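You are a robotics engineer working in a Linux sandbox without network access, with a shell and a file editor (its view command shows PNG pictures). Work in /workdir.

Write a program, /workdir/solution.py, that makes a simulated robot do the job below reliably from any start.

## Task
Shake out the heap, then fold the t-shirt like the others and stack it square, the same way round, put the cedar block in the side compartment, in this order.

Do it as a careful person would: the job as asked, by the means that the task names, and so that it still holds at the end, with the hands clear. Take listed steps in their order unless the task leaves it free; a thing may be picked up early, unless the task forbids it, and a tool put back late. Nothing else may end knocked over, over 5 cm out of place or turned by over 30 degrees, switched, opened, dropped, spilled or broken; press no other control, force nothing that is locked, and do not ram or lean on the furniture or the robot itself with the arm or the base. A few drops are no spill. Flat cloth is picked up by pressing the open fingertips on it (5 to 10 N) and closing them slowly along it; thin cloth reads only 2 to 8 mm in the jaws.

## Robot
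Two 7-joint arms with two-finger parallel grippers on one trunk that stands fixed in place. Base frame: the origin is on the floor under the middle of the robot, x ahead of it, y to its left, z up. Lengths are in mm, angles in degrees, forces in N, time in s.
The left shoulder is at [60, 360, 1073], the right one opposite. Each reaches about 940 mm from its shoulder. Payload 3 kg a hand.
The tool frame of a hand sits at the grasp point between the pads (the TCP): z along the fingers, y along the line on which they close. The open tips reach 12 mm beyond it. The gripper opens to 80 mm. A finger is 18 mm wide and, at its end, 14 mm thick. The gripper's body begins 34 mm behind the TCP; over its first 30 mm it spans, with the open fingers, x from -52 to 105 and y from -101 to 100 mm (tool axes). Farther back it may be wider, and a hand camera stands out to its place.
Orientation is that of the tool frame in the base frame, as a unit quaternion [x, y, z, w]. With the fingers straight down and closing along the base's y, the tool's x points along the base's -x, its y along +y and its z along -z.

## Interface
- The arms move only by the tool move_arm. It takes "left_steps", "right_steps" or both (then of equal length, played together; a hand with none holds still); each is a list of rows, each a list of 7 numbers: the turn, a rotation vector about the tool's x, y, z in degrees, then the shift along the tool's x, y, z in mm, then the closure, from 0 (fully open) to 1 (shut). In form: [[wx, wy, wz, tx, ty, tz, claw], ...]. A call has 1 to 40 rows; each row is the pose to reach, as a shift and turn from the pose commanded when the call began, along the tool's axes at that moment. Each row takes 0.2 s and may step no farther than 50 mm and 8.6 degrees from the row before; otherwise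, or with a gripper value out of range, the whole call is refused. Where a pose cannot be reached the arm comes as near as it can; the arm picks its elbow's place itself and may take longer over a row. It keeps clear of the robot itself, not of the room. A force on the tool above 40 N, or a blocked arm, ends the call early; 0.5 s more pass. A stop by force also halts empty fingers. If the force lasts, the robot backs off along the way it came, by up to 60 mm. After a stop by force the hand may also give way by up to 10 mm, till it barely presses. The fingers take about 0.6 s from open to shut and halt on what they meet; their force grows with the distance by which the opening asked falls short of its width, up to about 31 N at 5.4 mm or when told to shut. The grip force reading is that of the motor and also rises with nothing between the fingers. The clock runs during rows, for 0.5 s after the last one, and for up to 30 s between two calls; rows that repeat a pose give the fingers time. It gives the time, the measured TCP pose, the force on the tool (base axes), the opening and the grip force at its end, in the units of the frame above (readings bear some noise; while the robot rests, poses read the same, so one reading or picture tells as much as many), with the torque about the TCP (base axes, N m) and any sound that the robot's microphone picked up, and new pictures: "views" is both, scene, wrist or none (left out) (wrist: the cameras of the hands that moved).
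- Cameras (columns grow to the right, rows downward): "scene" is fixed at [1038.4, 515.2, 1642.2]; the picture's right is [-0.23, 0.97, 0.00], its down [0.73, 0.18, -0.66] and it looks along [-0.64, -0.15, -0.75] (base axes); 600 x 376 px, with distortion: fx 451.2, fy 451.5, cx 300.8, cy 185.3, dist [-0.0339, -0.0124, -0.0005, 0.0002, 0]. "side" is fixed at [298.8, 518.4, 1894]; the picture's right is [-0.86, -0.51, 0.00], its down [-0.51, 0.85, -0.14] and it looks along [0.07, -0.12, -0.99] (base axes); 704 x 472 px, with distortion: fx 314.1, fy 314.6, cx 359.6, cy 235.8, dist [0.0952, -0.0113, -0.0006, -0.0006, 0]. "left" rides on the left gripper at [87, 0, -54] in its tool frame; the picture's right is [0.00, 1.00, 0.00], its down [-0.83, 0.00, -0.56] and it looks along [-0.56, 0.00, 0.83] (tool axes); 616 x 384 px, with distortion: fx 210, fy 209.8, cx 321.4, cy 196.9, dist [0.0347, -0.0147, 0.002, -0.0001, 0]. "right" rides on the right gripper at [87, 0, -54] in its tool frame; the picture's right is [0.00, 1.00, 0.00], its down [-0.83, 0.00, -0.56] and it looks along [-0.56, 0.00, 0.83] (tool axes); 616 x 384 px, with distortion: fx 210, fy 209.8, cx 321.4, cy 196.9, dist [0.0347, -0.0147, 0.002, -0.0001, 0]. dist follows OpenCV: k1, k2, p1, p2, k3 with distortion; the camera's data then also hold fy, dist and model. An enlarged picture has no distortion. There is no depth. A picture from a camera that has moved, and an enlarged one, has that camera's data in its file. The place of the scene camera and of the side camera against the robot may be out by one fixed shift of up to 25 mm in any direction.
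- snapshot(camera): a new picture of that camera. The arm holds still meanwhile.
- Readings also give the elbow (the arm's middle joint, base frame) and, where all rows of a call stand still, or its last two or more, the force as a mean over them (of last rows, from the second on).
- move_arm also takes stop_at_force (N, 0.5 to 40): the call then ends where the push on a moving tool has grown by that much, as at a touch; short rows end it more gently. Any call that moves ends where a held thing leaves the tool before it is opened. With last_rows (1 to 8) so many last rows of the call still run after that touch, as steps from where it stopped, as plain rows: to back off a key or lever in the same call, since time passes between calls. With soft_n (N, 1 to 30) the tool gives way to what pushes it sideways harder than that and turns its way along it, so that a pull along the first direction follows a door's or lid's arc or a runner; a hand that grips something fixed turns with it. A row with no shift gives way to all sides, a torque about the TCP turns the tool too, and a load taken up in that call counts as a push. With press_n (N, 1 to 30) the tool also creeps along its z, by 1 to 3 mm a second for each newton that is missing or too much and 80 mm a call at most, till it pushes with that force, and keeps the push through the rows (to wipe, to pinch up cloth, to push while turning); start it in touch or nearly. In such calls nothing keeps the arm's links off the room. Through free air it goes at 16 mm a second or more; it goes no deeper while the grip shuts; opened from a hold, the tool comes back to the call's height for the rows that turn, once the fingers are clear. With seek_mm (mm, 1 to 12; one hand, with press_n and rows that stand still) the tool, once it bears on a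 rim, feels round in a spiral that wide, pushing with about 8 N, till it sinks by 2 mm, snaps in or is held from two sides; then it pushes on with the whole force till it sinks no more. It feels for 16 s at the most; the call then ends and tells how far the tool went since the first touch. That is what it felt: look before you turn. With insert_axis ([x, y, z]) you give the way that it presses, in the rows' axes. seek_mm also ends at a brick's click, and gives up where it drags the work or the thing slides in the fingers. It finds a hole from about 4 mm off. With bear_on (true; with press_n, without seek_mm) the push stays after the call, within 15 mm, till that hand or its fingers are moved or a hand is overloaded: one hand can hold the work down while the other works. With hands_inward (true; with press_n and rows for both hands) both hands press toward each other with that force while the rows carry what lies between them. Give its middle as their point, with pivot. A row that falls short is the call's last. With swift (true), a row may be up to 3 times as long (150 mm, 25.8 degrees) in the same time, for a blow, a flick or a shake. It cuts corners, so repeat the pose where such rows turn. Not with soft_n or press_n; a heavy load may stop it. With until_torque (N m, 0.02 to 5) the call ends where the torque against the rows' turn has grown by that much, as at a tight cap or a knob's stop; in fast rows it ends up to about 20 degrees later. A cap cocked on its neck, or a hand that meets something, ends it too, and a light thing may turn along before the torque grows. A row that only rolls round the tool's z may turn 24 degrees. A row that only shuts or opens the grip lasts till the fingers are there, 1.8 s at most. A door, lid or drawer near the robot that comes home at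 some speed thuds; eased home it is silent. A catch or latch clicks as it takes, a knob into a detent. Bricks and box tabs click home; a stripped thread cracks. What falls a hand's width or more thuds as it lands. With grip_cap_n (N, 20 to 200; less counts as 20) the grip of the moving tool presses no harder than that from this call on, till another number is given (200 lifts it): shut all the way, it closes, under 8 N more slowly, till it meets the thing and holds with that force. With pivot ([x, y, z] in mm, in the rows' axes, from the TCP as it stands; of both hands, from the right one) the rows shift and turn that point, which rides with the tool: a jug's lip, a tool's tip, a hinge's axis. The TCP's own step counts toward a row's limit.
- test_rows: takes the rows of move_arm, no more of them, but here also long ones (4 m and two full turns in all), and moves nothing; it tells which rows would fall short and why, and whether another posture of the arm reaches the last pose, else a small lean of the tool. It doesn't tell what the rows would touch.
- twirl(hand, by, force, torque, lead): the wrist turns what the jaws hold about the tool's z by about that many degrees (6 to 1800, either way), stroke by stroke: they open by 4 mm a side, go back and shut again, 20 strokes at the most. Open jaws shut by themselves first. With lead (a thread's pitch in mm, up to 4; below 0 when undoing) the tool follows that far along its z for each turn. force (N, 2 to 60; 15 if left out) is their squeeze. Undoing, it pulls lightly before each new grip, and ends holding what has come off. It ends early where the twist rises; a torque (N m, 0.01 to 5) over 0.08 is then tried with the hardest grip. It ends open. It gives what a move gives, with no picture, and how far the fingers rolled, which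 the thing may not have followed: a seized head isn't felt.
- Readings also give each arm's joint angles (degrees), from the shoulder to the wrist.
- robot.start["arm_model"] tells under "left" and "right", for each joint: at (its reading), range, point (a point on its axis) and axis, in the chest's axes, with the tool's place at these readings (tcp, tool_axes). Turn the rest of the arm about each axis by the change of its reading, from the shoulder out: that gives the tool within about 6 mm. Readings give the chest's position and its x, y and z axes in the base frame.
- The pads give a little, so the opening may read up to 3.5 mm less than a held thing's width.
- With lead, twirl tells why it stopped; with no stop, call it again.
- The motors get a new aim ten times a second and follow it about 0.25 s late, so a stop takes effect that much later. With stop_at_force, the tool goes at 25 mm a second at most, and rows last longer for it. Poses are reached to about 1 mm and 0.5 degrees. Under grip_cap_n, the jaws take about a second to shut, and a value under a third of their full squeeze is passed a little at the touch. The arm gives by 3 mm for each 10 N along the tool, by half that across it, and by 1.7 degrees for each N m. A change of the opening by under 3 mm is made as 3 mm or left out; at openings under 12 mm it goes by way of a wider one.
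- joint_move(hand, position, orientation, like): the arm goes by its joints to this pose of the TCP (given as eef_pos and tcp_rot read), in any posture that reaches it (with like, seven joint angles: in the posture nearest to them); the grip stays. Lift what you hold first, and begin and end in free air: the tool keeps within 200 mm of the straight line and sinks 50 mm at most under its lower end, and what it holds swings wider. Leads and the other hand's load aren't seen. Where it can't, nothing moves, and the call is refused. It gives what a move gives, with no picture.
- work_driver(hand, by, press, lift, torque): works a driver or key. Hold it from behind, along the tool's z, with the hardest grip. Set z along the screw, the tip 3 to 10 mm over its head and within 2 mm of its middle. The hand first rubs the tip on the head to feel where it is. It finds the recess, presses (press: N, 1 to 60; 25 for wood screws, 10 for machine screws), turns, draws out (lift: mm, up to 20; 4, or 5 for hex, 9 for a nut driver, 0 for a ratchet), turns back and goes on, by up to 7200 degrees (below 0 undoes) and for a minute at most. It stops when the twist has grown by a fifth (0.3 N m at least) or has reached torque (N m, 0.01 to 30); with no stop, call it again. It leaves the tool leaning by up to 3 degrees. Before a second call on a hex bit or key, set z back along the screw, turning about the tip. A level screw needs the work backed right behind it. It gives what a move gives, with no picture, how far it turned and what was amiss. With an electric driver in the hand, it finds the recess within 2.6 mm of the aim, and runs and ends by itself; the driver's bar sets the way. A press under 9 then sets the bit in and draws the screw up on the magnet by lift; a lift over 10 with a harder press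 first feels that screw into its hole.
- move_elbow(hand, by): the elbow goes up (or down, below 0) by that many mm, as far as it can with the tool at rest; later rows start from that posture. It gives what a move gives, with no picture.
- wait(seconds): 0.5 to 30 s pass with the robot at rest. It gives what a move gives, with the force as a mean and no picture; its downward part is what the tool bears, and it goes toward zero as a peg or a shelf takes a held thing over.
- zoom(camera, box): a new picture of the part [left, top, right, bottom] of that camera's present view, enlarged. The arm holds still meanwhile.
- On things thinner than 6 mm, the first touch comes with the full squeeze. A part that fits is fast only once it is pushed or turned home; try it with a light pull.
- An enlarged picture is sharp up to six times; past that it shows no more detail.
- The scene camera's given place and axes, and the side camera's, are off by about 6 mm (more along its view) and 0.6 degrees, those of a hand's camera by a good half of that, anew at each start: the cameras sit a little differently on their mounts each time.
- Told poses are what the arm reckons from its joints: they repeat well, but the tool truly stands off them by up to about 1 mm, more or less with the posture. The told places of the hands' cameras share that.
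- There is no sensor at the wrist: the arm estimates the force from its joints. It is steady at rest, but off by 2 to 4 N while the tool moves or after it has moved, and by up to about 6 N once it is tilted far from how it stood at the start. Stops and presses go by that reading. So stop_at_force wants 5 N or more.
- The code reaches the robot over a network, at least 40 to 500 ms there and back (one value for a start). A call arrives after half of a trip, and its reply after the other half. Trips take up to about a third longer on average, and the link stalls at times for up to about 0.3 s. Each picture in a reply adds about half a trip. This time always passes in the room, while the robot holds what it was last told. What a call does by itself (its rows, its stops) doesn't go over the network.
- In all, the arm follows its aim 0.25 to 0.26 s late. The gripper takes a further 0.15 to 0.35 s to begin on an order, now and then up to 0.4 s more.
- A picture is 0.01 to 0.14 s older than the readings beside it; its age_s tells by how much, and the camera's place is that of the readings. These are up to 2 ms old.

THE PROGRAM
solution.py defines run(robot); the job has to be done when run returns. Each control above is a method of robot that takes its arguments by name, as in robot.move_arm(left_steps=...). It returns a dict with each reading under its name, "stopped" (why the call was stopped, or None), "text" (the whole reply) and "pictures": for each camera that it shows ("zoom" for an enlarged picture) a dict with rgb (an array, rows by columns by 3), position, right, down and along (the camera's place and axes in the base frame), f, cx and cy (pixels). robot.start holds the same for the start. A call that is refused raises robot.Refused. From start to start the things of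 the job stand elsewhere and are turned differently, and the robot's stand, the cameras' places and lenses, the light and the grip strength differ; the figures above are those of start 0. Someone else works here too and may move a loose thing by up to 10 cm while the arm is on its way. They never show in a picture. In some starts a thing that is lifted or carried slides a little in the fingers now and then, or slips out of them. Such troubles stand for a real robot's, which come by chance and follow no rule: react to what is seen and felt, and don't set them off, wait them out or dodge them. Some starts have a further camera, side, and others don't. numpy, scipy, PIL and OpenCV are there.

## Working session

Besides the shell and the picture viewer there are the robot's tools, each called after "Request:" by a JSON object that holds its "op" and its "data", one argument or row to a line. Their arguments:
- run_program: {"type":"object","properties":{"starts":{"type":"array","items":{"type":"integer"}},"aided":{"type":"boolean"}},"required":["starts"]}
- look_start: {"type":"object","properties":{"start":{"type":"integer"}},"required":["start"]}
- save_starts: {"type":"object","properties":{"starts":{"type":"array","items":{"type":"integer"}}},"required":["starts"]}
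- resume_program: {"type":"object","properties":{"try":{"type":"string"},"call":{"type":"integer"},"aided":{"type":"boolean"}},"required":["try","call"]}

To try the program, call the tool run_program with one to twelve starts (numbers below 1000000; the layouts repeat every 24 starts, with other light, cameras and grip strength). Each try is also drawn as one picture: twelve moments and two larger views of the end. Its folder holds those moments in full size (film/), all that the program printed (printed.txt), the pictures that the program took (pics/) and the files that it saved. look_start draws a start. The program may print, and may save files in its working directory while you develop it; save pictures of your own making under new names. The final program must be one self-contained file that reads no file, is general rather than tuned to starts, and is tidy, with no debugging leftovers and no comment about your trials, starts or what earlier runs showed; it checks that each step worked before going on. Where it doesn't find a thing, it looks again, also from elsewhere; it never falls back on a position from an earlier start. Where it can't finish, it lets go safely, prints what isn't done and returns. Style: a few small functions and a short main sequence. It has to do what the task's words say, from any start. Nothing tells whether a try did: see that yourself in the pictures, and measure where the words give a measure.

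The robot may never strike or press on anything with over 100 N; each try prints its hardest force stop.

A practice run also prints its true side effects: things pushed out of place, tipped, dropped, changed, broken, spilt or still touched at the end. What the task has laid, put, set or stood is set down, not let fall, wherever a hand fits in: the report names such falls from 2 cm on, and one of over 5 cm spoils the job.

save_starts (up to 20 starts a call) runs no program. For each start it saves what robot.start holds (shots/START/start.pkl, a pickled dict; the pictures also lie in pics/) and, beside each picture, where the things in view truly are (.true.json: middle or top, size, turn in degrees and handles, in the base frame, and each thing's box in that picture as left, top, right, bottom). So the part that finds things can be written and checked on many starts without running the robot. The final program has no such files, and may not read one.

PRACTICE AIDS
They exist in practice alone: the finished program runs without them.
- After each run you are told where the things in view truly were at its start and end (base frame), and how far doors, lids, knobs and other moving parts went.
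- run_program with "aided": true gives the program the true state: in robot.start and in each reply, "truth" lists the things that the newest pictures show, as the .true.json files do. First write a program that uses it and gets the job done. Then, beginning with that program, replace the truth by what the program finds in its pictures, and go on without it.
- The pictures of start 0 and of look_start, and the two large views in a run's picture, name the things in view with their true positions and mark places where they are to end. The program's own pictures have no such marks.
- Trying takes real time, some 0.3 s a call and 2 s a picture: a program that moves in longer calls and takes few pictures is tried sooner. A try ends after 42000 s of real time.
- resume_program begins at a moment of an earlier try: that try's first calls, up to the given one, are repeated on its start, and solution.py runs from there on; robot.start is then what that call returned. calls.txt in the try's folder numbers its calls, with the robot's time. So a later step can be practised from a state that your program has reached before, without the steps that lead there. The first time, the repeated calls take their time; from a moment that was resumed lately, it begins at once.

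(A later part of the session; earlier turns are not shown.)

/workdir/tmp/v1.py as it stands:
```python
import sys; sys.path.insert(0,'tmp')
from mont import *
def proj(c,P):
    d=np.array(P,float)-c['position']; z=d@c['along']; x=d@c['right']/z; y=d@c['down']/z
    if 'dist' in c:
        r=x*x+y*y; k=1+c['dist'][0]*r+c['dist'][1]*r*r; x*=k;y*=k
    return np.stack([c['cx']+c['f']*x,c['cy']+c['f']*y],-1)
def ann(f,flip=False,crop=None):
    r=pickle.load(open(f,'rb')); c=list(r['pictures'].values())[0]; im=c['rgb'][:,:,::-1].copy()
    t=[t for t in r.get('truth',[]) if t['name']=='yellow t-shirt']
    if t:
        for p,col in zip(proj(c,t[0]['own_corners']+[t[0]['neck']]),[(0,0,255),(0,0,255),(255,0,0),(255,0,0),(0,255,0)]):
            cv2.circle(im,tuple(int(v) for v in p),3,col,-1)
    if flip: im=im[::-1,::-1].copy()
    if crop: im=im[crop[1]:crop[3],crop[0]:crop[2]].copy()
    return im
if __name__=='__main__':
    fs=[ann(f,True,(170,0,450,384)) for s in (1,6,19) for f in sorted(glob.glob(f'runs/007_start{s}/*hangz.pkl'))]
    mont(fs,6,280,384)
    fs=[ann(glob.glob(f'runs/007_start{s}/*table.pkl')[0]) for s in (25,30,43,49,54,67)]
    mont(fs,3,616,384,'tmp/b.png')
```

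View /workdir/tmp/a.png

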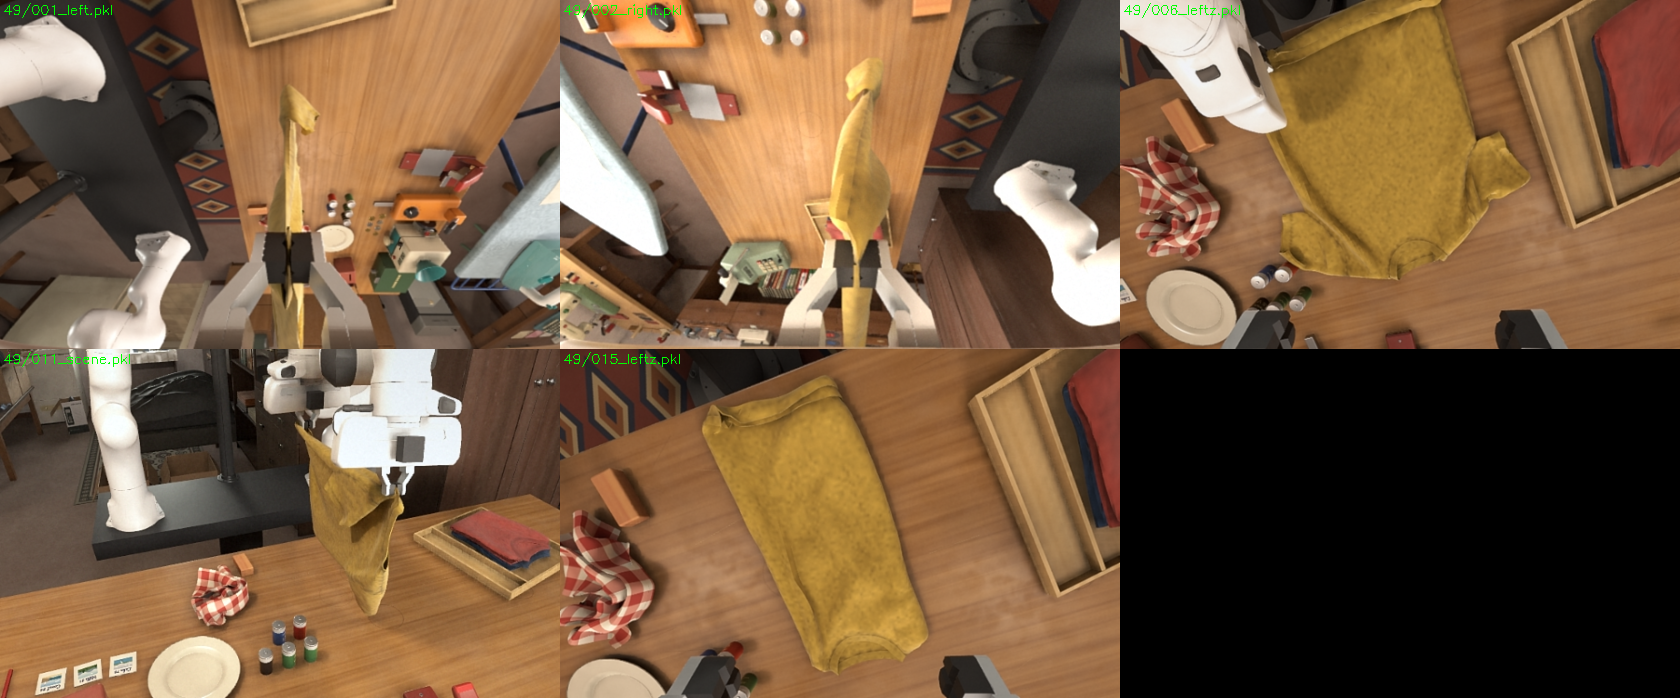

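```bash
cd /workdir && ls && ls dev tmp && cat dev/core.py
```

```text
dev
pics
runs
shots
solution.py
start0
tmp
dev:
core.py
dbg.py
e1.py
e2.py
e3.py
e4.py
e5.py
ex.py
kin.py
lib0.py

tmp:
a.png
b.png
c1.py
fake.py
fk49.py
k1.py
mont.py
scene0.png
scene1.png
side0.png
side1.png
v1.py
v2.py
w
"""Shake out a t-shirt, fold it, stack it on the pile and put the cedar block away.

Lengths are in mm and angles in degrees, in the base frame. A hand's pose is the vector
[x, y, z, yaw, lean_x, lean_y, claw]: yaw is the heading in which its camera looks, and the
lean is the level direction in which its fingers point, times their angle from straight down.
"""
import itertools

import cv2
import numpy as np
from scipy import ndimage
from scipy.spatial.transform import Rotation

TABLE = 780.0
HANDS = ("left", "right")
SIDE = {"left": 1, "right": -1}
OTHER = {"left": "right", "right": "left"}
SHOULDER = {h: np.array([60.0, 360.0 * SIDE[h], 1073.0]) for h in HANDS}
MAX_SPAN = 700.0
HAND_CORNERS = np.array([[x, y, z] for x, w, z in ((-32, 101, -34), (32, 101, -34), (105, 50, -34), (-52, 50, -60))
                         for y in (-w, w)], float)
OPEN, PINCH, SHUT = 0.0, 0.5, 1.0


class Failure(Exception):
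    """A step did not work."""


# ---------------------------------------------------------------- geometry

def norm(v):
    return np.linalg.norm(v, axis=-1)


def unit(v):
    return np.asarray(v, float) / max(norm(v), 1e-9)


def way(angle):
    return np.array([np.cos(np.radians(angle)), np.sin(np.radians(angle))])


def heading(v):
    return np.degrees(np.arctan2(v[1], v[0]))


def left_of(v):
    return np.array([-v[1], v[0]])


def wrap(angle, period=360):
    return (angle + period / 2) % period - period / 2


def above(xy, height):
    return np.array([xy[0], xy[1], TABLE + height])


def pose(point, yaw, lean=(0, 0), claw=OPEN):
    return np.array([*point, yaw, *lean, claw], float)


def shifted(q, by=(0, 0, 0), claw=None):
    return pose(q[:3] + by, q[3], q[4:6], q[6] if claw is None else claw)


def rotation(q):
    lean = cv2.Rodrigues(np.radians([q[5], -q[4], 0.0]))[0]
    (c, s) = way(q[3])
    return lean @ np.array([[-c, -s, 0], [-s, c, 0], [0, 0, -1]])


def radius(hand, point):
    return norm(np.asarray(point)[..., :2] - SHOULDER[hand][:2])


def azimuth(hand, point):
    return heading(point[:2] - SHOULDER[hand][:2])


def span(hand, q):
    """Distance from the shoulder to the wrist's middle."""
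    fingers = rotation(q)[:, 2]
    flange = q[:3] - 207 * fingers - SHOULDER[hand]
    along = flange @ fingers
    return np.hypot(along, norm(flange - along * fingers) - 88)


def roll(hand, q):
    """About what the last joint reads; it turns from -209 to 119."""
    return SIDE[hand] * (q[3] - azimuth(hand, q))


def clearance(q):
    """Height of the gripper body's lowest corner over the TCP."""
    return (HAND_CORNERS @ rotation(q)[2]).min()


def reaching(hand, point, yaw, claw=SHUT, least=0):
    """The pose at a point that leans outward no more than it must, drawn in if it is too far off."""
    point = np.array(point, float)
    out = way(azimuth(hand, point))
    for pull in range(0, 400, 10):
        for angle in range(least, int(45 + (point[2] - TABLE) / 6), 3):
            q = pose(point - [*(out * pull), 0], yaw, out * angle, claw)
            q[2] = max(q[2], TABLE + 8 - clearance(q))
            if span(hand, q) < MAX_SPAN:
                return q
    raise Failure("a place is out of reach")


def gripping(hand, point, across, yaw_now, camera_to=None, lean_to=None):
    """(cost, pose) for fingers that come down level at a point and close along a direction, or near it."""
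    best = (np.inf, None)
    centre = azimuth(hand, point)
    for yaw in heading(across) + 90 + np.arange(-540, 360, 10):
        twist = abs(wrap(yaw - heading(across) - 90, 180))
        turn = SIDE[hand] * (yaw - centre)
        if not -190 < turn < 100 or (camera_to is not None and way(yaw) @ camera_to > 0):
            continue
        for tilt in range(-36, 19, 3):
            q = pose(point, yaw, way(yaw) * tilt, PINCH)
            wish = 0 if lean_to is None else way(yaw) @ lean_to
            cost = 2 * twist + abs(tilt - wish) + 0.1 * abs(yaw - yaw_now) + 0.5 * max(abs(turn + 45) - 110, 0)
            if cost < best[0] and span(hand, q) < MAX_SPAN:
                best = (cost, q)
    return best


def viewing(hand, target, height, yaw=None):
    """The pose whose camera looks at a point from as nearly overhead as the arm reaches."""
    out = way(azimuth(hand, target))
    yaw = azimuth(hand, target) if yaw is None else yaw
    for back in range(0, 700, 15):
        q = pose((0, 0, 0), yaw, out * np.degrees(np.arctan2(back, height)) - 24 * way(yaw))
        q[:3] = target + [*(-out * back), height] - rotation(q) @ [87, 0, -54]
        if span(hand, q) < MAX_SPAN - 15:
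            return q
    raise Failure("a place is too far off to look at")


# ---------------------------------------------------------------- motion

class Arms:
    """The robot, moved through lists of poses."""

    def __init__(self, robot):
        self.robot = robot
        self.claw = {h: OPEN if robot.start[h + "_opening"] > 60 else SHUT for h in HANDS}
        self.reply = robot.start
        self.lens = {h: robot.start.get("pictures", {}).get(h) or robot.snapshot(camera=h)["pictures"][h] for h in HANDS}

    def __getitem__(self, hand):
        """The hand's measured pose."""
        point = np.array(self.reply[hand + "_eef_pos"], float)
        axes = Rotation.from_quat(self.reply[hand + "_tcp_rot"]).as_matrix()
        lean = unit(axes[:2, 2]) * np.degrees(np.arctan2(norm(axes[:2, 2]), -axes[2, 2]))
        upright = rotation(pose(point, 0, lean)).T @ axes
        guess = azimuth(hand, point) + SIDE[hand] * self.reply[hand + "_joint angles"][6]
        return pose(point, guess + wrap(-heading(upright[:, 0]) - guess), lean, self.claw[hand])

    def opening(self, hand):
        return self.reply[hand + "_opening"]

    def play(self, paths, **options):
        """Run equally long lists of poses, one pose a row. Returns why they were stopped, if so."""
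        for first in range(0, len(next(iter(paths.values()))), 40):
            steps = {}
            for hand, path in paths.items():
                now, part = self[hand], path[first:first + 40]
                axes = rotation(now)
                steps[hand + "_steps"] = [
                    [*Rotation.from_matrix(axes.T @ rotation(q)).as_rotvec(degrees=True).tolist(),
                     *((q[:3] - now[:3]) @ axes).tolist(), float(q[6])] for q in part]
                self.claw[hand] = part[-1][6]
            self.reply = self.robot.move_arm(**steps, **options)
            if self.reply["stopped"]:
                return self.reply["stopped"]
        return None

    def move(self, goals, step=45.0, slack=12, **options):
        """Take each hand through its list of poses, all in step; over 48 mm a row is a swift move."""
        steps = np.broadcast_to(step, len(next(iter(goals.values()))))
        paths = {hand: [self[hand]] for hand in goals}
        for k, size in enumerate(steps):
            legs = {hand: (paths[hand][-1], goals[hand][k]) for hand in goals}
            rows = max(max(norm((b - a)[:3]) / size, (abs((b - a)[3]) + norm((b - a)[4:6])) * 5.7 / size)
                       for a, b in legs.values())
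            for hand, (a, b) in legs.items():
                paths[hand] += [shifted(q, claw=b[6]) for q in np.linspace(a, b, max(int(np.ceil(rows)), 1) + 1)[1:]]
        if max(steps) > 48:
            options["swift"] = True
        stopped = self.play({hand: path[1:] for hand, path in paths.items()}, **options)
        if "stop_at_force" in options:
            return stopped
        if stopped or any(norm(self[h][:3] - goals[h][-1][:3]) > slack for h in goals):
            raise Failure(f"a move fell short ({stopped or 'out of reach'})")
        return None


# ---------------------------------------------------------------- seeing

def project(picture, points):
    """Pixel places of points in a picture; far outside it for those behind the camera."""
    ray = np.asarray(points, float) - picture["position"]
    depth = np.maximum(ray @ picture["along"], 1e-3)
    x, y = ray @ picture["right"] / depth, ray @ picture["down"] / depth
    k1, k2, p1, p2 = picture.get("dist", (0, 0, 0, 0))[:4]
    r = np.minimum(x * x + y * y, 3.2)
    gain = 1 + k1 * r + k2 * r * r
    x, y = x * gain + 2 * p1 * x * y + p2 * (r + 2 * x * x), y * gain + p1 * (r + 2 * y * y) + 2 * p2 * x * y
    return np.stack([picture["cx"] + picture["f"] * x, picture["cy"] + picture.get("fy", picture["f"]) * y], -1)


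class Plan:
    """A picture seen square from above, on a level plane: columns run along `angle`, rows to its left."""

    def __init__(self, picture, centre, size, cell=2.0, angle=0.0):
        self.centre, self.cell, self.angle = np.asarray(centre, float), cell, angle
        self.axes = np.array([way(angle), way(angle + 90)])
        self.middle = (np.round(np.asarray(size) / cell / 2) * [1, 1]).astype(int)
        self.xy = self.place(np.stack(np.meshgrid(*(np.arange(2 * m + 1) for m in self.middle)), -1))
        points = np.dstack([self.xy, np.full(self.xy.shape[:2], self.centre[2])])
        pixels = project(picture, points).astype(np.float32)
        self.rgb = cv2.remap(picture["rgb"], pixels, None, cv2.INTER_LINEAR).astype(np.float32)
        self.seen = ((pixels > 1) & (pixels < np.array(picture["rgb"].shape[1::-1]) - 2)).all(-1)

    def place(self, cells):
        return self.centre[:2] + (np.asarray(cells) - self.middle) * self.cell @ self.axes

    def cells(self, xy):
        return (np.asarray(xy) - self.centre[:2]) @ self.axes.T / self.cell + self.middle


def yellowness(rgb):
    """About 0.5 on the shirt, 0.1 on wood and -0.55 on the pile, in any light."""
    log = np.log(cv2.GaussianBlur(np.float32(rgb), (0, 0), 0.8) + 6)
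    return 2 * log[..., 1] - log[..., 0] - log[..., 2]


def is_yellow(rgb):
    return (yellowness(rgb) > 0.28) & (rgb[..., 0] >= rgb[..., 1]) & (rgb[..., 0] > 35)


def largest(mask):
    """The largest patch of a mask, without specks and holes."""
    labels, count = ndimage.label(ndimage.binary_opening(mask, iterations=1))
    if count == 0:
        return np.zeros_like(mask)
    return ndimage.binary_fill_holes(labels == 1 + np.argmax(np.bincount(labels.ravel())[1:]))


def photo(arms, hand, points=None):
    """A picture from a hand's camera, enlarged round the given points."""
    if points is None:
        return arms.robot.snapshot(camera=hand)["pictures"][hand]
    q = arms[hand]
    axes = rotation(q)
    camera = dict(arms.lens[hand], position=q[:3] + axes @ [87, 0, -54],
                  right=axes[:, 1], down=axes @ [-0.83, 0, -0.56], along=axes @ [-0.56, 0, 0.83])
    pixels = project(camera, points)
    size = np.array(camera["rgb"].shape[1::-1])
    half = size * np.clip((np.ptp(pixels, axis=0) / size).max(), 0.17, 1) / 2
    middle = np.clip((pixels.min(0) + pixels.max(0)) / 2, half, size - half)
    box = np.round([*(middle - half), *(middle + half)]).astype(int).tolist()
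    return arms.robot.zoom(camera=hand, box=box)["pictures"]["zoom"]


def ring(centre, size):
    return np.array([centre + [*(way(a) * size), 0] for a in range(0, 360, 30)])
```

```bash
cd /workdir && cat dev/dbg.py dev/ex.py dev/e5.py
```

```text
# ---------------------------------------------------------------- development aids
import os, pickle, time, traceback
np.set_printoptions(precision=1, suppress=True, linewidth=200)
LOG = open('log.txt', 'a')
def print(*a):
    LOG.write(' '.join(str(x) for x in a) + '\n'); LOG.flush()
try: START = int(os.getcwd().split('start')[-1].split('_')[0])
except ValueError: START = -1
class Spy:
    def __init__(s, robot):
        s.r = robot; s.start = robot.start; s.Refused = robot.Refused; s.n = 0; s.truth = {}; s.t0 = time.time()
    def __getattr__(s, name):
        def call(**k):
            s.n += 1
            r = getattr(s.r, name)(**k)
            for t in r.get('truth') or []: s.truth[t['name']] = t
            if r.get('pictures'):
                pickle.dump({k2: v for k2, v in r.items()}, open(f'{s.n:03d}_{k.get("camera", "m")}{"z" if name == "zoom" else ""}.pkl', 'wb'))
                t = next((t for t in r.get('truth') or [] if t['name'] == 'yellow t-shirt'), None)
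                print(f'  #{s.n} {name} {k.get("camera")}', *([t['own_corners'], t['neck'], t['lies_open'], t['top_z']] if t else []))
            if 'left_eef_pos' in r:
                rows = len(k.get('left_steps') or k.get('right_steps') or [])
                print(f'  #{s.n} t={r["time"]} ({time.time() - s.t0:.0f}) {rows}r', *[f'{h[0].upper()}{np.round(r[h + "_eef_pos"]).astype(int)} F{np.round(r[h + "_ft_force"]).astype(int)} o{r[h + "_opening"]} j{np.round(r[h + "_joint angles"]).astype(int)[2:]}' for h in HANDS if h + '_steps' in k or rows == 0], r['stopped'] or '', r['text'] if 'short' in r['text'] or 'thud' in r['text'] else '')
            return r
        return call
def true_shirt(arms, cam='side'):
    arms.robot.snapshot(camera=cam); t = arms.robot.truth['yellow t-shirt']
    return np.array(t['own_corners'] + [t['neck']])


BODY = np.array([(-150, 0), (150, 0), (150, 380), (57, 405), (30, 391), (-30, 391), (-57, 405), (-150, 380)], float)
SLEEVE = np.array([(150, 275), (190, 250), (230, 325), (150, 380)], float)
def kernel(angle, cell):
    n = int(330 / cell)
    axes = np.array([way(angle - 90), way(angle)])
    def draw(poly):
        return cv2.fillPoly(np.zeros((2 * n + 1, 2 * n + 1), np.uint8), [np.int32((((poly - (0, 200)) @ axes) / cell + n) * 8)], 1, shift=3) > 0
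    body = draw(BODY); sleeves = draw(SLEEVE) | draw(SLEEVE * (-1, 1))
    k = np.where(body, 1, np.where(sleeves, 0.3, -1.0 * (ndimage.distance_transform_edt(~body) * cell < 45)))
    return np.float32(k / np.abs(k).sum())
def fit(plan, mask, angles):
    cell = plan.cell * 2
    image = np.pad(np.where(mask, 1, -1.0 * plan.seen)[::2, ::2], int(330 / cell)).astype(np.float32)
    best = (-9,)
    for a in angles:
        _, score, _, at = cv2.minMaxLoc(cv2.matchTemplate(image, kernel(a - plan.angle, cell), cv2.TM_CCORR))
        if score > best[0]: best = (score, plan.place(np.array(at) * 2), a)
    return best
def look(arms, hand, xy, size, z=6, extra={}):
    t = above(xy, z)
    g = {hand: [viewing(hand, t, max(330, size * 1.5))]}
    g.update({h: [q] for h, q in extra.items()})
    arms.move(g, step=100)
    pic = photo(arms, hand, ring(t, size)); plan = Plan(pic, t, (size * 2.4,) * 2)
    return plan, largest(is_yellow(plan.rgb))
def pinch(arms, spots, n=6):
    arms.move({h: [shifted(q, (0, 0, 80)), shifted(q)] for h, q in spots.items()}, step=(100, 30))
    c0 = {h: q[6] for h, q in spots.items()}
    arms.play({h: [shifted(arms[h], (*way(arms[h][3]) * 0.6 * (min(k, 7) % 2), 0), c) for k, c in enumerate([c0[h]] * 2 + list(np.linspace(c0[h], 1, 6)) + [1])] for h in spots}, press_n=n)
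def carry(arms, stops, gap, **kw):
    now = heading(arms['left'][:2] - arms['right'][:2])
    return arms.move({h: [reaching(h, above(np.array(m) + SIDE[h] * way(a) * gap / 2, z), arms[h][3] + wrap(a - now)) for m, z, a in stops] for h in HANDS}, **kw)
def release(arms, hands, back=(0, 0)):
    arms.move({h: [shifted(arms[h], claw=.7), shifted(arms[h], (*back, 6), .7), shifted(arms[h], (*back, 90), .7)] for h in hands})
def ends(plan, mask, p, d):
    s = np.arange(-300, 300, 2.); c = np.round(plan.cells(p + s[:, None] * d)).astype(int).clip(0, mask.shape[0] - 1)
    s = s[mask[c[:, 1], c[:, 0]]]; return s.min(), s.max()
def box(plan, mask):
    (c, (w, l), a) = cv2.minAreaRect(np.float32(plan.xy[mask]))
    if w > l: w, l, a = l, w, a - 90
    return np.array(c), w, l, a + 90
PARK = pose((430, -330, 1080), 0)
def run(robot):
    arms = Arms(Spy(robot)); R = arms.robot
    try: main(arms, R)
    except Exception: print(traceback.format_exc())
def pile_pose(R):
    return np.array([613., 597]), way(13)
def main(arms, R):
    carry(arms, [((835, 190), 425, 90), ((835, 190), 425, 90), ((835, 190), 425, 90), ((430, 190), 25, 90)], 268, step=(45, 45, 45, 40))
    release(arms, ['left'], (-15, 0))
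    plan, mask = look(arms, 'left', (660, 190), 290)
    t = R.truth['yellow t-shirt']; k = np.array(t['own_corners'] + [t['neck']])[:, :2]
    d = unit(k[4] - (k[0] + k[1]) / 2); p = k[4] - left_of(d) * 88; s0, s1 = ends(plan, mask, p, d); print(s0, s1)
    p = p + d * (s1 - 14)
    pinch(arms, {'left': gripping('left', above(p, 16), left_of(d), arms['left'][3])[1]})
    r = arms['right'][:2]; gap = norm(p - r); m = (p + r) / 2; a = heading(p - r); print('gap', gap, a)
    arms.move({'right': [reaching('right', above(r + (0, 60), 150), 45), reaching('right', above((620 - gap / 2, 100), 370), 0)],
               'left': [reaching('left', above(p + (0, 60), 150), arms['left'][3]), reaching('left', above((620 + gap / 2, 100), 370), arms['left'][3] - a)]})
    m = np.array([620, 90.]); n = np.array([0, 1.])
    carry(arms, [(m, z, 0) for z in (440, 440, 350, 350, 440, 440, 350, 350)], gap + 5, step=100)
    R.snapshot(camera='scene')
    carry(arms, [(m + n * 30, 345, 0), (m + n * 210, 188, 0), (m, 18, 0)], gap + 3, step=30)
    release(arms, HANDS, (0, -10))
    plan, mask = look(arms, 'left', (620, 180), 250, 10, extra={'right': PARK})
    c, w, l, a = box(plan, mask); a = wrap(a, 180); d = way(a); print('strip', c, w, l, a)
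    s = ((plan.xy[mask] - c) @ d).max(); p = c + d * (s - 228); e0, e1 = ends(plan, mask, p, left_of(d)); print('width', e1 - e0)
    pts = {'left': p + left_of(d) * (e1 - 14), 'right': p + left_of(d) * (e0 + 14)}
    pinch(arms, {h: gripping(h, above(pts[h], 19), d, arms[h][3], camera_to=left_of(d) * SIDE[h], lean_to=-9 * left_of(d) * SIDE[h])[1] for h in HANDS}, 8)
    gap = norm(pts['left'] - pts['right']); m = (pts['left'] + pts['right']) / 2; print('gap', gap)
    carry(arms, [(m + d * 20, 130, a + 90), (m + d * 10, 260, a + 90)], gap, step=30)
    R.snapshot(camera='scene'); R.snapshot(camera='left')
    carry(arms, [((500, 175), 255, 90), ((500, 175), 255, 90), ((760, 175), 26, 90)], gap, step=30)
    release(arms, HANDS, (10, 0))
    plan, mask = look(arms, 'left', (640, 175), 170, 15, extra={'right': PARK})
    R.snapshot(camera='scene')
    c, w, l, a = box(plan, mask); print('packet', c, w, l, a)
    d = way(0); p = c + d * (ends(plan, mask, c, d)[1] - 10)
    q = gripping('left', above(p, 19), d, -90)[1]; q[4:6] -= d * 15; q[6] = 0.3
    pinch(arms, {'left': q}, 8)
    pile, e = pile_pose(R)
    yaw = arms['left'][3]; y2 = yaw + wrap(heading(e) - heading(d))
    arms.move({'left': [reaching('left', above(p - d * 110, 150), yaw), reaching('left', above(p - d * 200, 290), yaw)]}, step=35)
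    R.snapshot(camera='scene')
    arms.move({'left': [reaching('left', above(pile + e * 125, 290), y2)] * 3}, step=35)
    R.snapshot(camera='scene')
    arms.move({'left': [reaching('left', above(pile - e * 105, 46 + 22), y2)]}, step=25)
    release(arms, ['left'], -e * 15)
    look(arms, 'left', pile, 190, 60); R.snapshot(camera='scene')
```

View /workdir/start0/pics/000_scene.png

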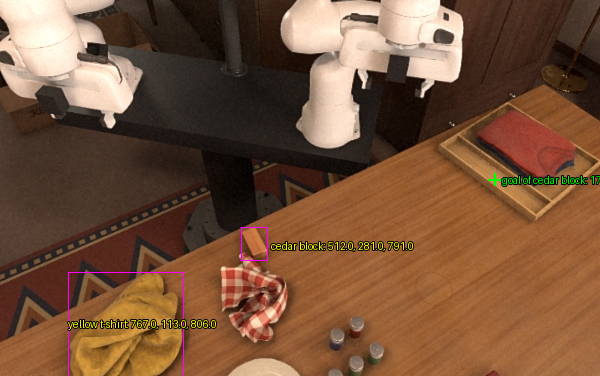

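```bash
cd /workdir && ls runs runs/009_start49 runs/009_start49/pics runs/007_start49 && cat runs/009_start49/log.txt | cut -c1-260 && cat dev/kin.py && cat tmp/mont.py tmp/c1.py tmp/fake.py
```

```text
runs:
004_start1
005_start1
006_start1
006_start14
006_start19
006_start6
007_start1
007_start19
007_start25
007_start30
007_start43
007_start49
007_start54
007_start6
007_start67
007_start73
007_start78
007_start91
008_start49
009_start49

runs/007_start49:
000_left.pkl
001_left.pkl
002_right.pkl
003_right.pkl
004_scene.pkl
005_righttable.pkl
006_side.pkl
007_side.pkl
008_side.pkl
009_scene.pkl
010_leftflat.pkl
011_flatz.pkl
012_side.pkl
calls.txt
film
film.png
log.txt
pics
printed.txt
solution.py

runs/009_start49:
001_left.pkl
002_right.pkl
006_leftz.pkl
011_scene.pkl
015_leftz.pkl
calls.txt
film
film.png
log.txt
pics
printed.txt
solution.py

runs/009_start49/pics:
038_left.json
038_left.png
039_right.json
039_right.png
044_zoom.json
044_zoom.png
051_scene.json
051_scene.png
056_zoom.json
056_zoom.png
  #1 snapshot left [[599.0, 328.0, 1244.0], [601.0, 51.0, 1237.0], [625.0, 12.0, 907.0], [642.0, 289.0, 933.0]] [599.0, 176.0, 851.0] 0.13 1265.0
  #2 snapshot right [[599.0, 328.0, 1244.0], [601.0, 51.0, 1237.0], [623.0, 12.0, 907.0], [642.0, 288.0, 933.0]] [599.0, 175.0, 850.0] 0.13 1265.0
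  #3 t=65.1 (96) 23r L[430 325 805] F[1 0 0] o2.8 j[ -1 160   0  11 -84] R[431  56 804] F[0 1 1] o3.1 j[-25 124  24  30 -59]  
  #4 t=67.0 (126) 4r L[414 326 894] F[ 2  1 -2] o23.8 j[ -1 164  -1  29 -84]  
  #5 t=69.1 (153) 6r L[ 668  188 1145] F[-2  3  0] o79.8 j[  6  68  -2 102   2]  
  #6 zoom left [[434.0, 315.0, 795.0], [432.0, 58.0, 791.0], [718.0, -28.0, 806.0], [708.0, 394.0, 786.0]] [805.0, 195.0, 782.0] 0.85 809.0
-300.0 -4.0
  #7 t=71.8 (189) 7r L[790 106 796] F[0 1 0] o39.8 j[ 1 60 -1 57 21]  
  #8 t=76.1 (249) 9r L[792 106 795] F[-2  3  6] o3.6 j[ 1 60 -1 57 21]  
gap 361.998750694247 8.06893990075277
  #9 t=79.2 (297) 12r L[ 801   99 1144] F[-1  2 -2] o3.6 j[13 57 -9 71 16] R[ 440  100 1150] F[ 2  0 -1] o2.8 j[-52  99   8  75  45]  
  #10 t=82.2 (350) 8r L[ 803   89 1132] F[-4  4  0] o3.6 j[ 34  57 -25  71  23] R[ 437   90 1130] F[ 2  1 -1] o2.8 j[-52 104   7  72  45]  
  #11 snapshot scene [[465.0, 138.0, 848.0], [438.0, 89.0, 1115.0], [707.0, 62.0, 1004.0], [760.0, 125.0, 809.0]] [830.0, 77.0, 1052.0] 0.16 1136.0
  #12 t=87.3 (461) 20r L[802  91 798] F[-2  1  4] o3.6 j[ 40  55 -43  62  28] R[437  91 801] F[2 1 5] o3.1 j[-37 116  40  37  24]  
  #13 t=90.2 (514) 4r L[802  82 887] F[ 0  2 -2] o23.5 j[ 41  56 -40  68  28] R[436  80 888] F[0 1 0] o24.1 j[-46 120  30  44  29]  
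  #14 t=92.9 (522) 5r L[ 666  169 1082] F[0 1 0] o80.1 j[ 52  67 -26 106  15] R[ 428 -330 1080] F[3 0 0] o79.5 j[-48 146 -37  76  37]  
  #15 zoom left [[463.0, 199.0, 781.0], [432.0, 83.0, 799.0], [699.0, 190.0, 790.0], [750.0, 152.0, 781.0]] [826.0, 160.0, 782.0] 0.52 810.0
strip [616.7 158.8] 200.41796875 437.8304138183594 4.422911643981934
width 194.0
  #16 t=97.2 (545) 9r L[600 239 800] F[1 2 1] o40.0 j[ 55 123 -54  37 -42] R[613  78 800] F[ 1 -1  1] o39.5 j[-97  87 -89  74 -24]  
  #17 t=106.0 (870) 9r L[601 237 797] F[1 3 8] o5.6 j[ 54 123 -55  36 -41] R[614  80 797] F[2 0 8] o4.2 j[-98  87 -89  74 -24]  
gap 166.00000000000003
  #18 t=106.9 (939) 9r L[605 239 823] F[0 2 1] o5.3 j[ 58 122 -52  41 -42] R[614  78 802] F[ 1  0 -1] o4.2 j[-92  87 -95  80 -24]  time: 106.9
left_eef_pos: [605.2, 239.0, 822.8]
left_tcp_rot: [0.68, 0.731, -0.043, 0.042]
left_ft_force: [-0.3, 1.9, 0.6]
left_moment: [-0.13, -0.16, -0.02]
left_opening: 5.3
left_grip_force: 4.1
left_joint angles: [-47.7, 46.5, 57.5, 122.5, -51.9, 40.6, -42.4]
left_elbow: [285.8, 505.0, 1258.9]
right_eef_pos: [613.7, 78.5, 802.4]
right_tcp_rot: [0.732, -0.677, -0.054, -0.05]
right_ft_force: [1.2, 0.0, -1.1]
right_moment: [-0.05, 0.22, 0.36]
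right_opening: 4.2
right_grip_force: 36.2
right_joint angles: [163.8, -98.8, -91.7, 86.6, -95.2, 80.2, -24.2]
right_elbow: [383.1, -368.2, 1021.9]
right hand out of reach, approached as far as the arm can: row 1 (row 1: joint 1, 2 at its end (1 is at the shoulder); short by 19.0 mm and 2.0 degrees)
left joints allow a turn about the tool's z of: [170.0, -230.0]
right joints allow a turn about the tool's z of: [140.0, -180.0]
chest position: [-0.1, 0.2, 1072.9]
chest axes: [[1.0, 0.0, 0.0001], [0.0, 1.0, 0.0], [-0.0001, 0.0, 1.0]]
Traceback (most recent call last):
  File "solution.py", line 347, in run
    try: main(arms, R)
         ~~~~^^^^^^^^^
  File "solution.py", line 373, in main
    carry(arms, [(m + d * 20, 130, a + 90), (m + d * 10, 260, a + 90)], gap, step=30)
    ~~~~~^^^^^^^^^^^^^^^^^^^^^^^^^^^^^^^^^^^^^^^^^^^^^^^^^^^^^^^^^^^^^^^^^^^^^^^^^^^^
  File "solution.py", line 334, in carry
    return arms.move({h: [reaching(h, above(np.array(m) + SIDE[h] * way(a) * gap / 2, z), arms[h][3] + wrap(a - now)) for m, z, a in stops] for h in HANDS}, **kw)
           ~~~~~~~~~^^^^^^^^^^^^^^^^^^^^^^^^^^^^^^^^^^^^^^^^^^^^^^^^^^^^^^^^^^^^^^^^^^^^^^^^^^^^^^^^^^^^^^^^^^^^^^^^^^^^^^^^^^^^^^^^^^^^^^^^^^^^^^^^^^^^^^^^^^^^^^
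  File "solution.py", line 197, in move
    raise Failure(f"a move fell short ({stopped or 'out of reach'})")
<run_path>.Failure: a move fell short (out of reach)

class Kin:
    def __init__(s,start,h):
        m=start['arm_model'][h]; c=np.array(start['chest position'])
        s.at=np.radians(m['at']); s.rng=np.radians(m['range']); s.pt=np.array(m['point'])+c
        s.ax=np.array([unit(a) for a in m['axis']]); s.tcp=np.array(m['tcp'])+c; s.R=np.array(m['tool_axes']).T
    def fk(s,q):
        R=np.eye(3); t=np.zeros(3); P=[];A=[]
        for a,p,d in zip(s.ax,s.pt,q-s.at):
            P.append(R@p+t); A.append(R@a)
            Q=cv2.Rodrigues(a*d)[0]; t=t+R@(p-Q@p); R=R@Q
        P=np.array(P);A=np.array(A); x=R@s.tcp+t
        return x,R@s.R,np.vstack([np.cross(A,x-P).T,A.T*200]),P
    def ik(s,p,R,q=None,it=60):
        q=s.at.copy() if q is None else q.copy()
        lo,hi=s.rng[:,0]+.03,s.rng[:,1]-.03
        for i in range(it):
            x,Q,J,_=s.fk(q)
            e=np.r_[p-x,200*cv2.Rodrigues(R@Q.T)[0].ravel()]
            n=np.linalg.norm(e)
            if n<.5: break
            e*=min(1,80/n)
            w=np.ones(7)
            for k in range(2):
                Jw=J*w; dq=Jw.T@np.linalg.solve(Jw@Jw.T+400*np.eye(6),e)*w
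                w=np.where((q+dq<lo)|(q+dq>hi),0.02,w)
            q=np.clip(q+dq,lo,hi)
        return q,n
import sys,cv2,numpy as np,pickle,glob
def load(f):
    if f.endswith('.pkl'): im=list(pickle.load(open(f,'rb'))['pictures'].values())[0]['rgb'][:,:,::-1]
    else: im=cv2.imread(f)
    return im
def mont(fs,cols,w=616,h=384,out='tmp/a.png'):
    ims=[]
    for f in fs:
        im=cv2.resize(load(f) if isinstance(f,str) else f,(w,h),interpolation=cv2.INTER_AREA).copy()
        if isinstance(f,str): cv2.putText(im,f.split('start')[-1][:28],(3,14),0,.45,(0,255,0),1)
        ims.append(im)
    while len(ims)%cols: ims.append(np.zeros_like(ims[0]))
    cv2.imwrite(out,np.vstack([np.hstack(ims[i:i+cols]) for i in range(0,len(ims),cols)]))
if __name__=='__main__':
    mont(sys.argv[3:],int(sys.argv[1]),int(sys.argv[2]),int(int(sys.argv[2])*384/616))
import sys; sys.path.insert(0,'tmp')
from v1 import *
import json,os
np.set_printoptions(precision=2,suppress=True,linewidth=200)
def truth(n):
    T={}
    for f in glob.glob(f'shots/{n}/pics/*.true.json'):
        t=json.load(open(f)); t=t['things'] if isinstance(t,dict) else t
        for x in t: T.setdefault(x['name'],x)
    return T
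if __name__=='__main__':
  for n in sorted(os.listdir('shots'),key=int):
    s=pickle.load(open(f'shots/{n}/start.pkl','rb')); T=truth(n)
    if not all(k in T for k in('side compartment','yellow t-shirt','cedar block')): print(n,'missing'); continue
    comp=np.array(T['side compartment']['top']); sh=np.array(T['yellow t-shirt']['centre']); bl=np.array(T['cedar block']['centre'])
    a=np.radians(T['side compartment']['yaw']); u=-np.array([np.cos(a),np.sin(a),0])
    if u@(comp-sh)<0:u=-u
    pts={'shirt':(sh+[0,0,30],40),'table':((comp*.7+sh*.3)*[1,1,0]+[0,0,780],40),'comp':(comp,12),'pile':(comp+u*140+[0,0,41],50),'block':(bl+[0,0,11],6)}
    for cam in('left','right'):
        c=s['pictures'][cam]; out={}
        for k,(p,r) in pts.items():
            P=p+np.random.uniform(-r,r,(200,3))*[1,1,0]
            if ((P-c['position'])@c['along']).min()<50: continue
            q=proj(c,P).round().astype(int)
            if (q<0).any() or q[:,0].max()>615 or q[:,1].max()>255: continue
            v=c['rgb'][q[:,1],q[:,0]].astype(float)+1; m=np.median(v,0)
            out[k]=np.array([np.log(m[0]/m[1]),np.log(m[2]/m[1]),m[1]/100])
        print(n,cam,*[f'{k}{v}' for k,v in out.items()])
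import numpy as np,pickle,sys,os
from scipy.spatial.transform import Rotation as Rot
class Fake:
    class Refused(Exception): pass
    def __init__(s,start,pics):
        s.start=start; s.st=dict(start); s.pics=pics; s.t=0
    def move_arm(s,**k):
        for h in('left','right'):
            rows=k.get(h+'_steps')
            if not rows: continue
            assert len(rows)<=40
            m=3 if k.get('swift') else 1
            P=np.vstack([np.zeros(7),rows]); Q=Rot.from_rotvec(P[:,:3],degrees=True)
            assert np.linalg.norm(np.diff(P[:,3:6],axis=0),axis=1).max()<=50*m,'step'
            assert np.degrees((Q[:-1].inv()*Q[1:]).magnitude()).max()<=8.6*m,'turn'
            R=Rot.from_quat(s.st[h+'_tcp_rot']); p=np.array(s.st[h+'_eef_pos'])+R.apply(P[-1,3:6])
            sg=1 if h=='left' else -1
            # follow the roll of the last joint
            az=lambda p:np.degrees(np.arctan2(p[1]-360*sg,p[0]-60))
            dq=(Q[:-1].inv()*Q[1:]).as_rotvec(degrees=True)[:,2].sum()
            j=list(s.st[h+'_joint angles']); j[6]+=sg*(-dq-(az(p)-az(s.st[h+'_eef_pos']))); s.st[h+'_joint angles']=j
            s.st[h+'_eef_pos']=p.tolist(); s.st[h+'_tcp_rot']=(R*Q[-1]).as_quat().tolist(); n=len(rows)
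            s.st[h+'_opening']=max(80*(1-P[-1,6]),3)
        s.t+=n*.2+.7; s.st['time']=round(s.t,1); s.st['text']=''; s.st['pictures']={}
        return dict(s.st)
    def snapshot(s,camera): return dict(pictures={camera:s.pics['pictures']['left']},truth=s.pics['truth'])
    def zoom(s,camera,box): return dict(pictures={'zoom':s.pics['pictures']['left']},truth=s.pics['truth'])
```

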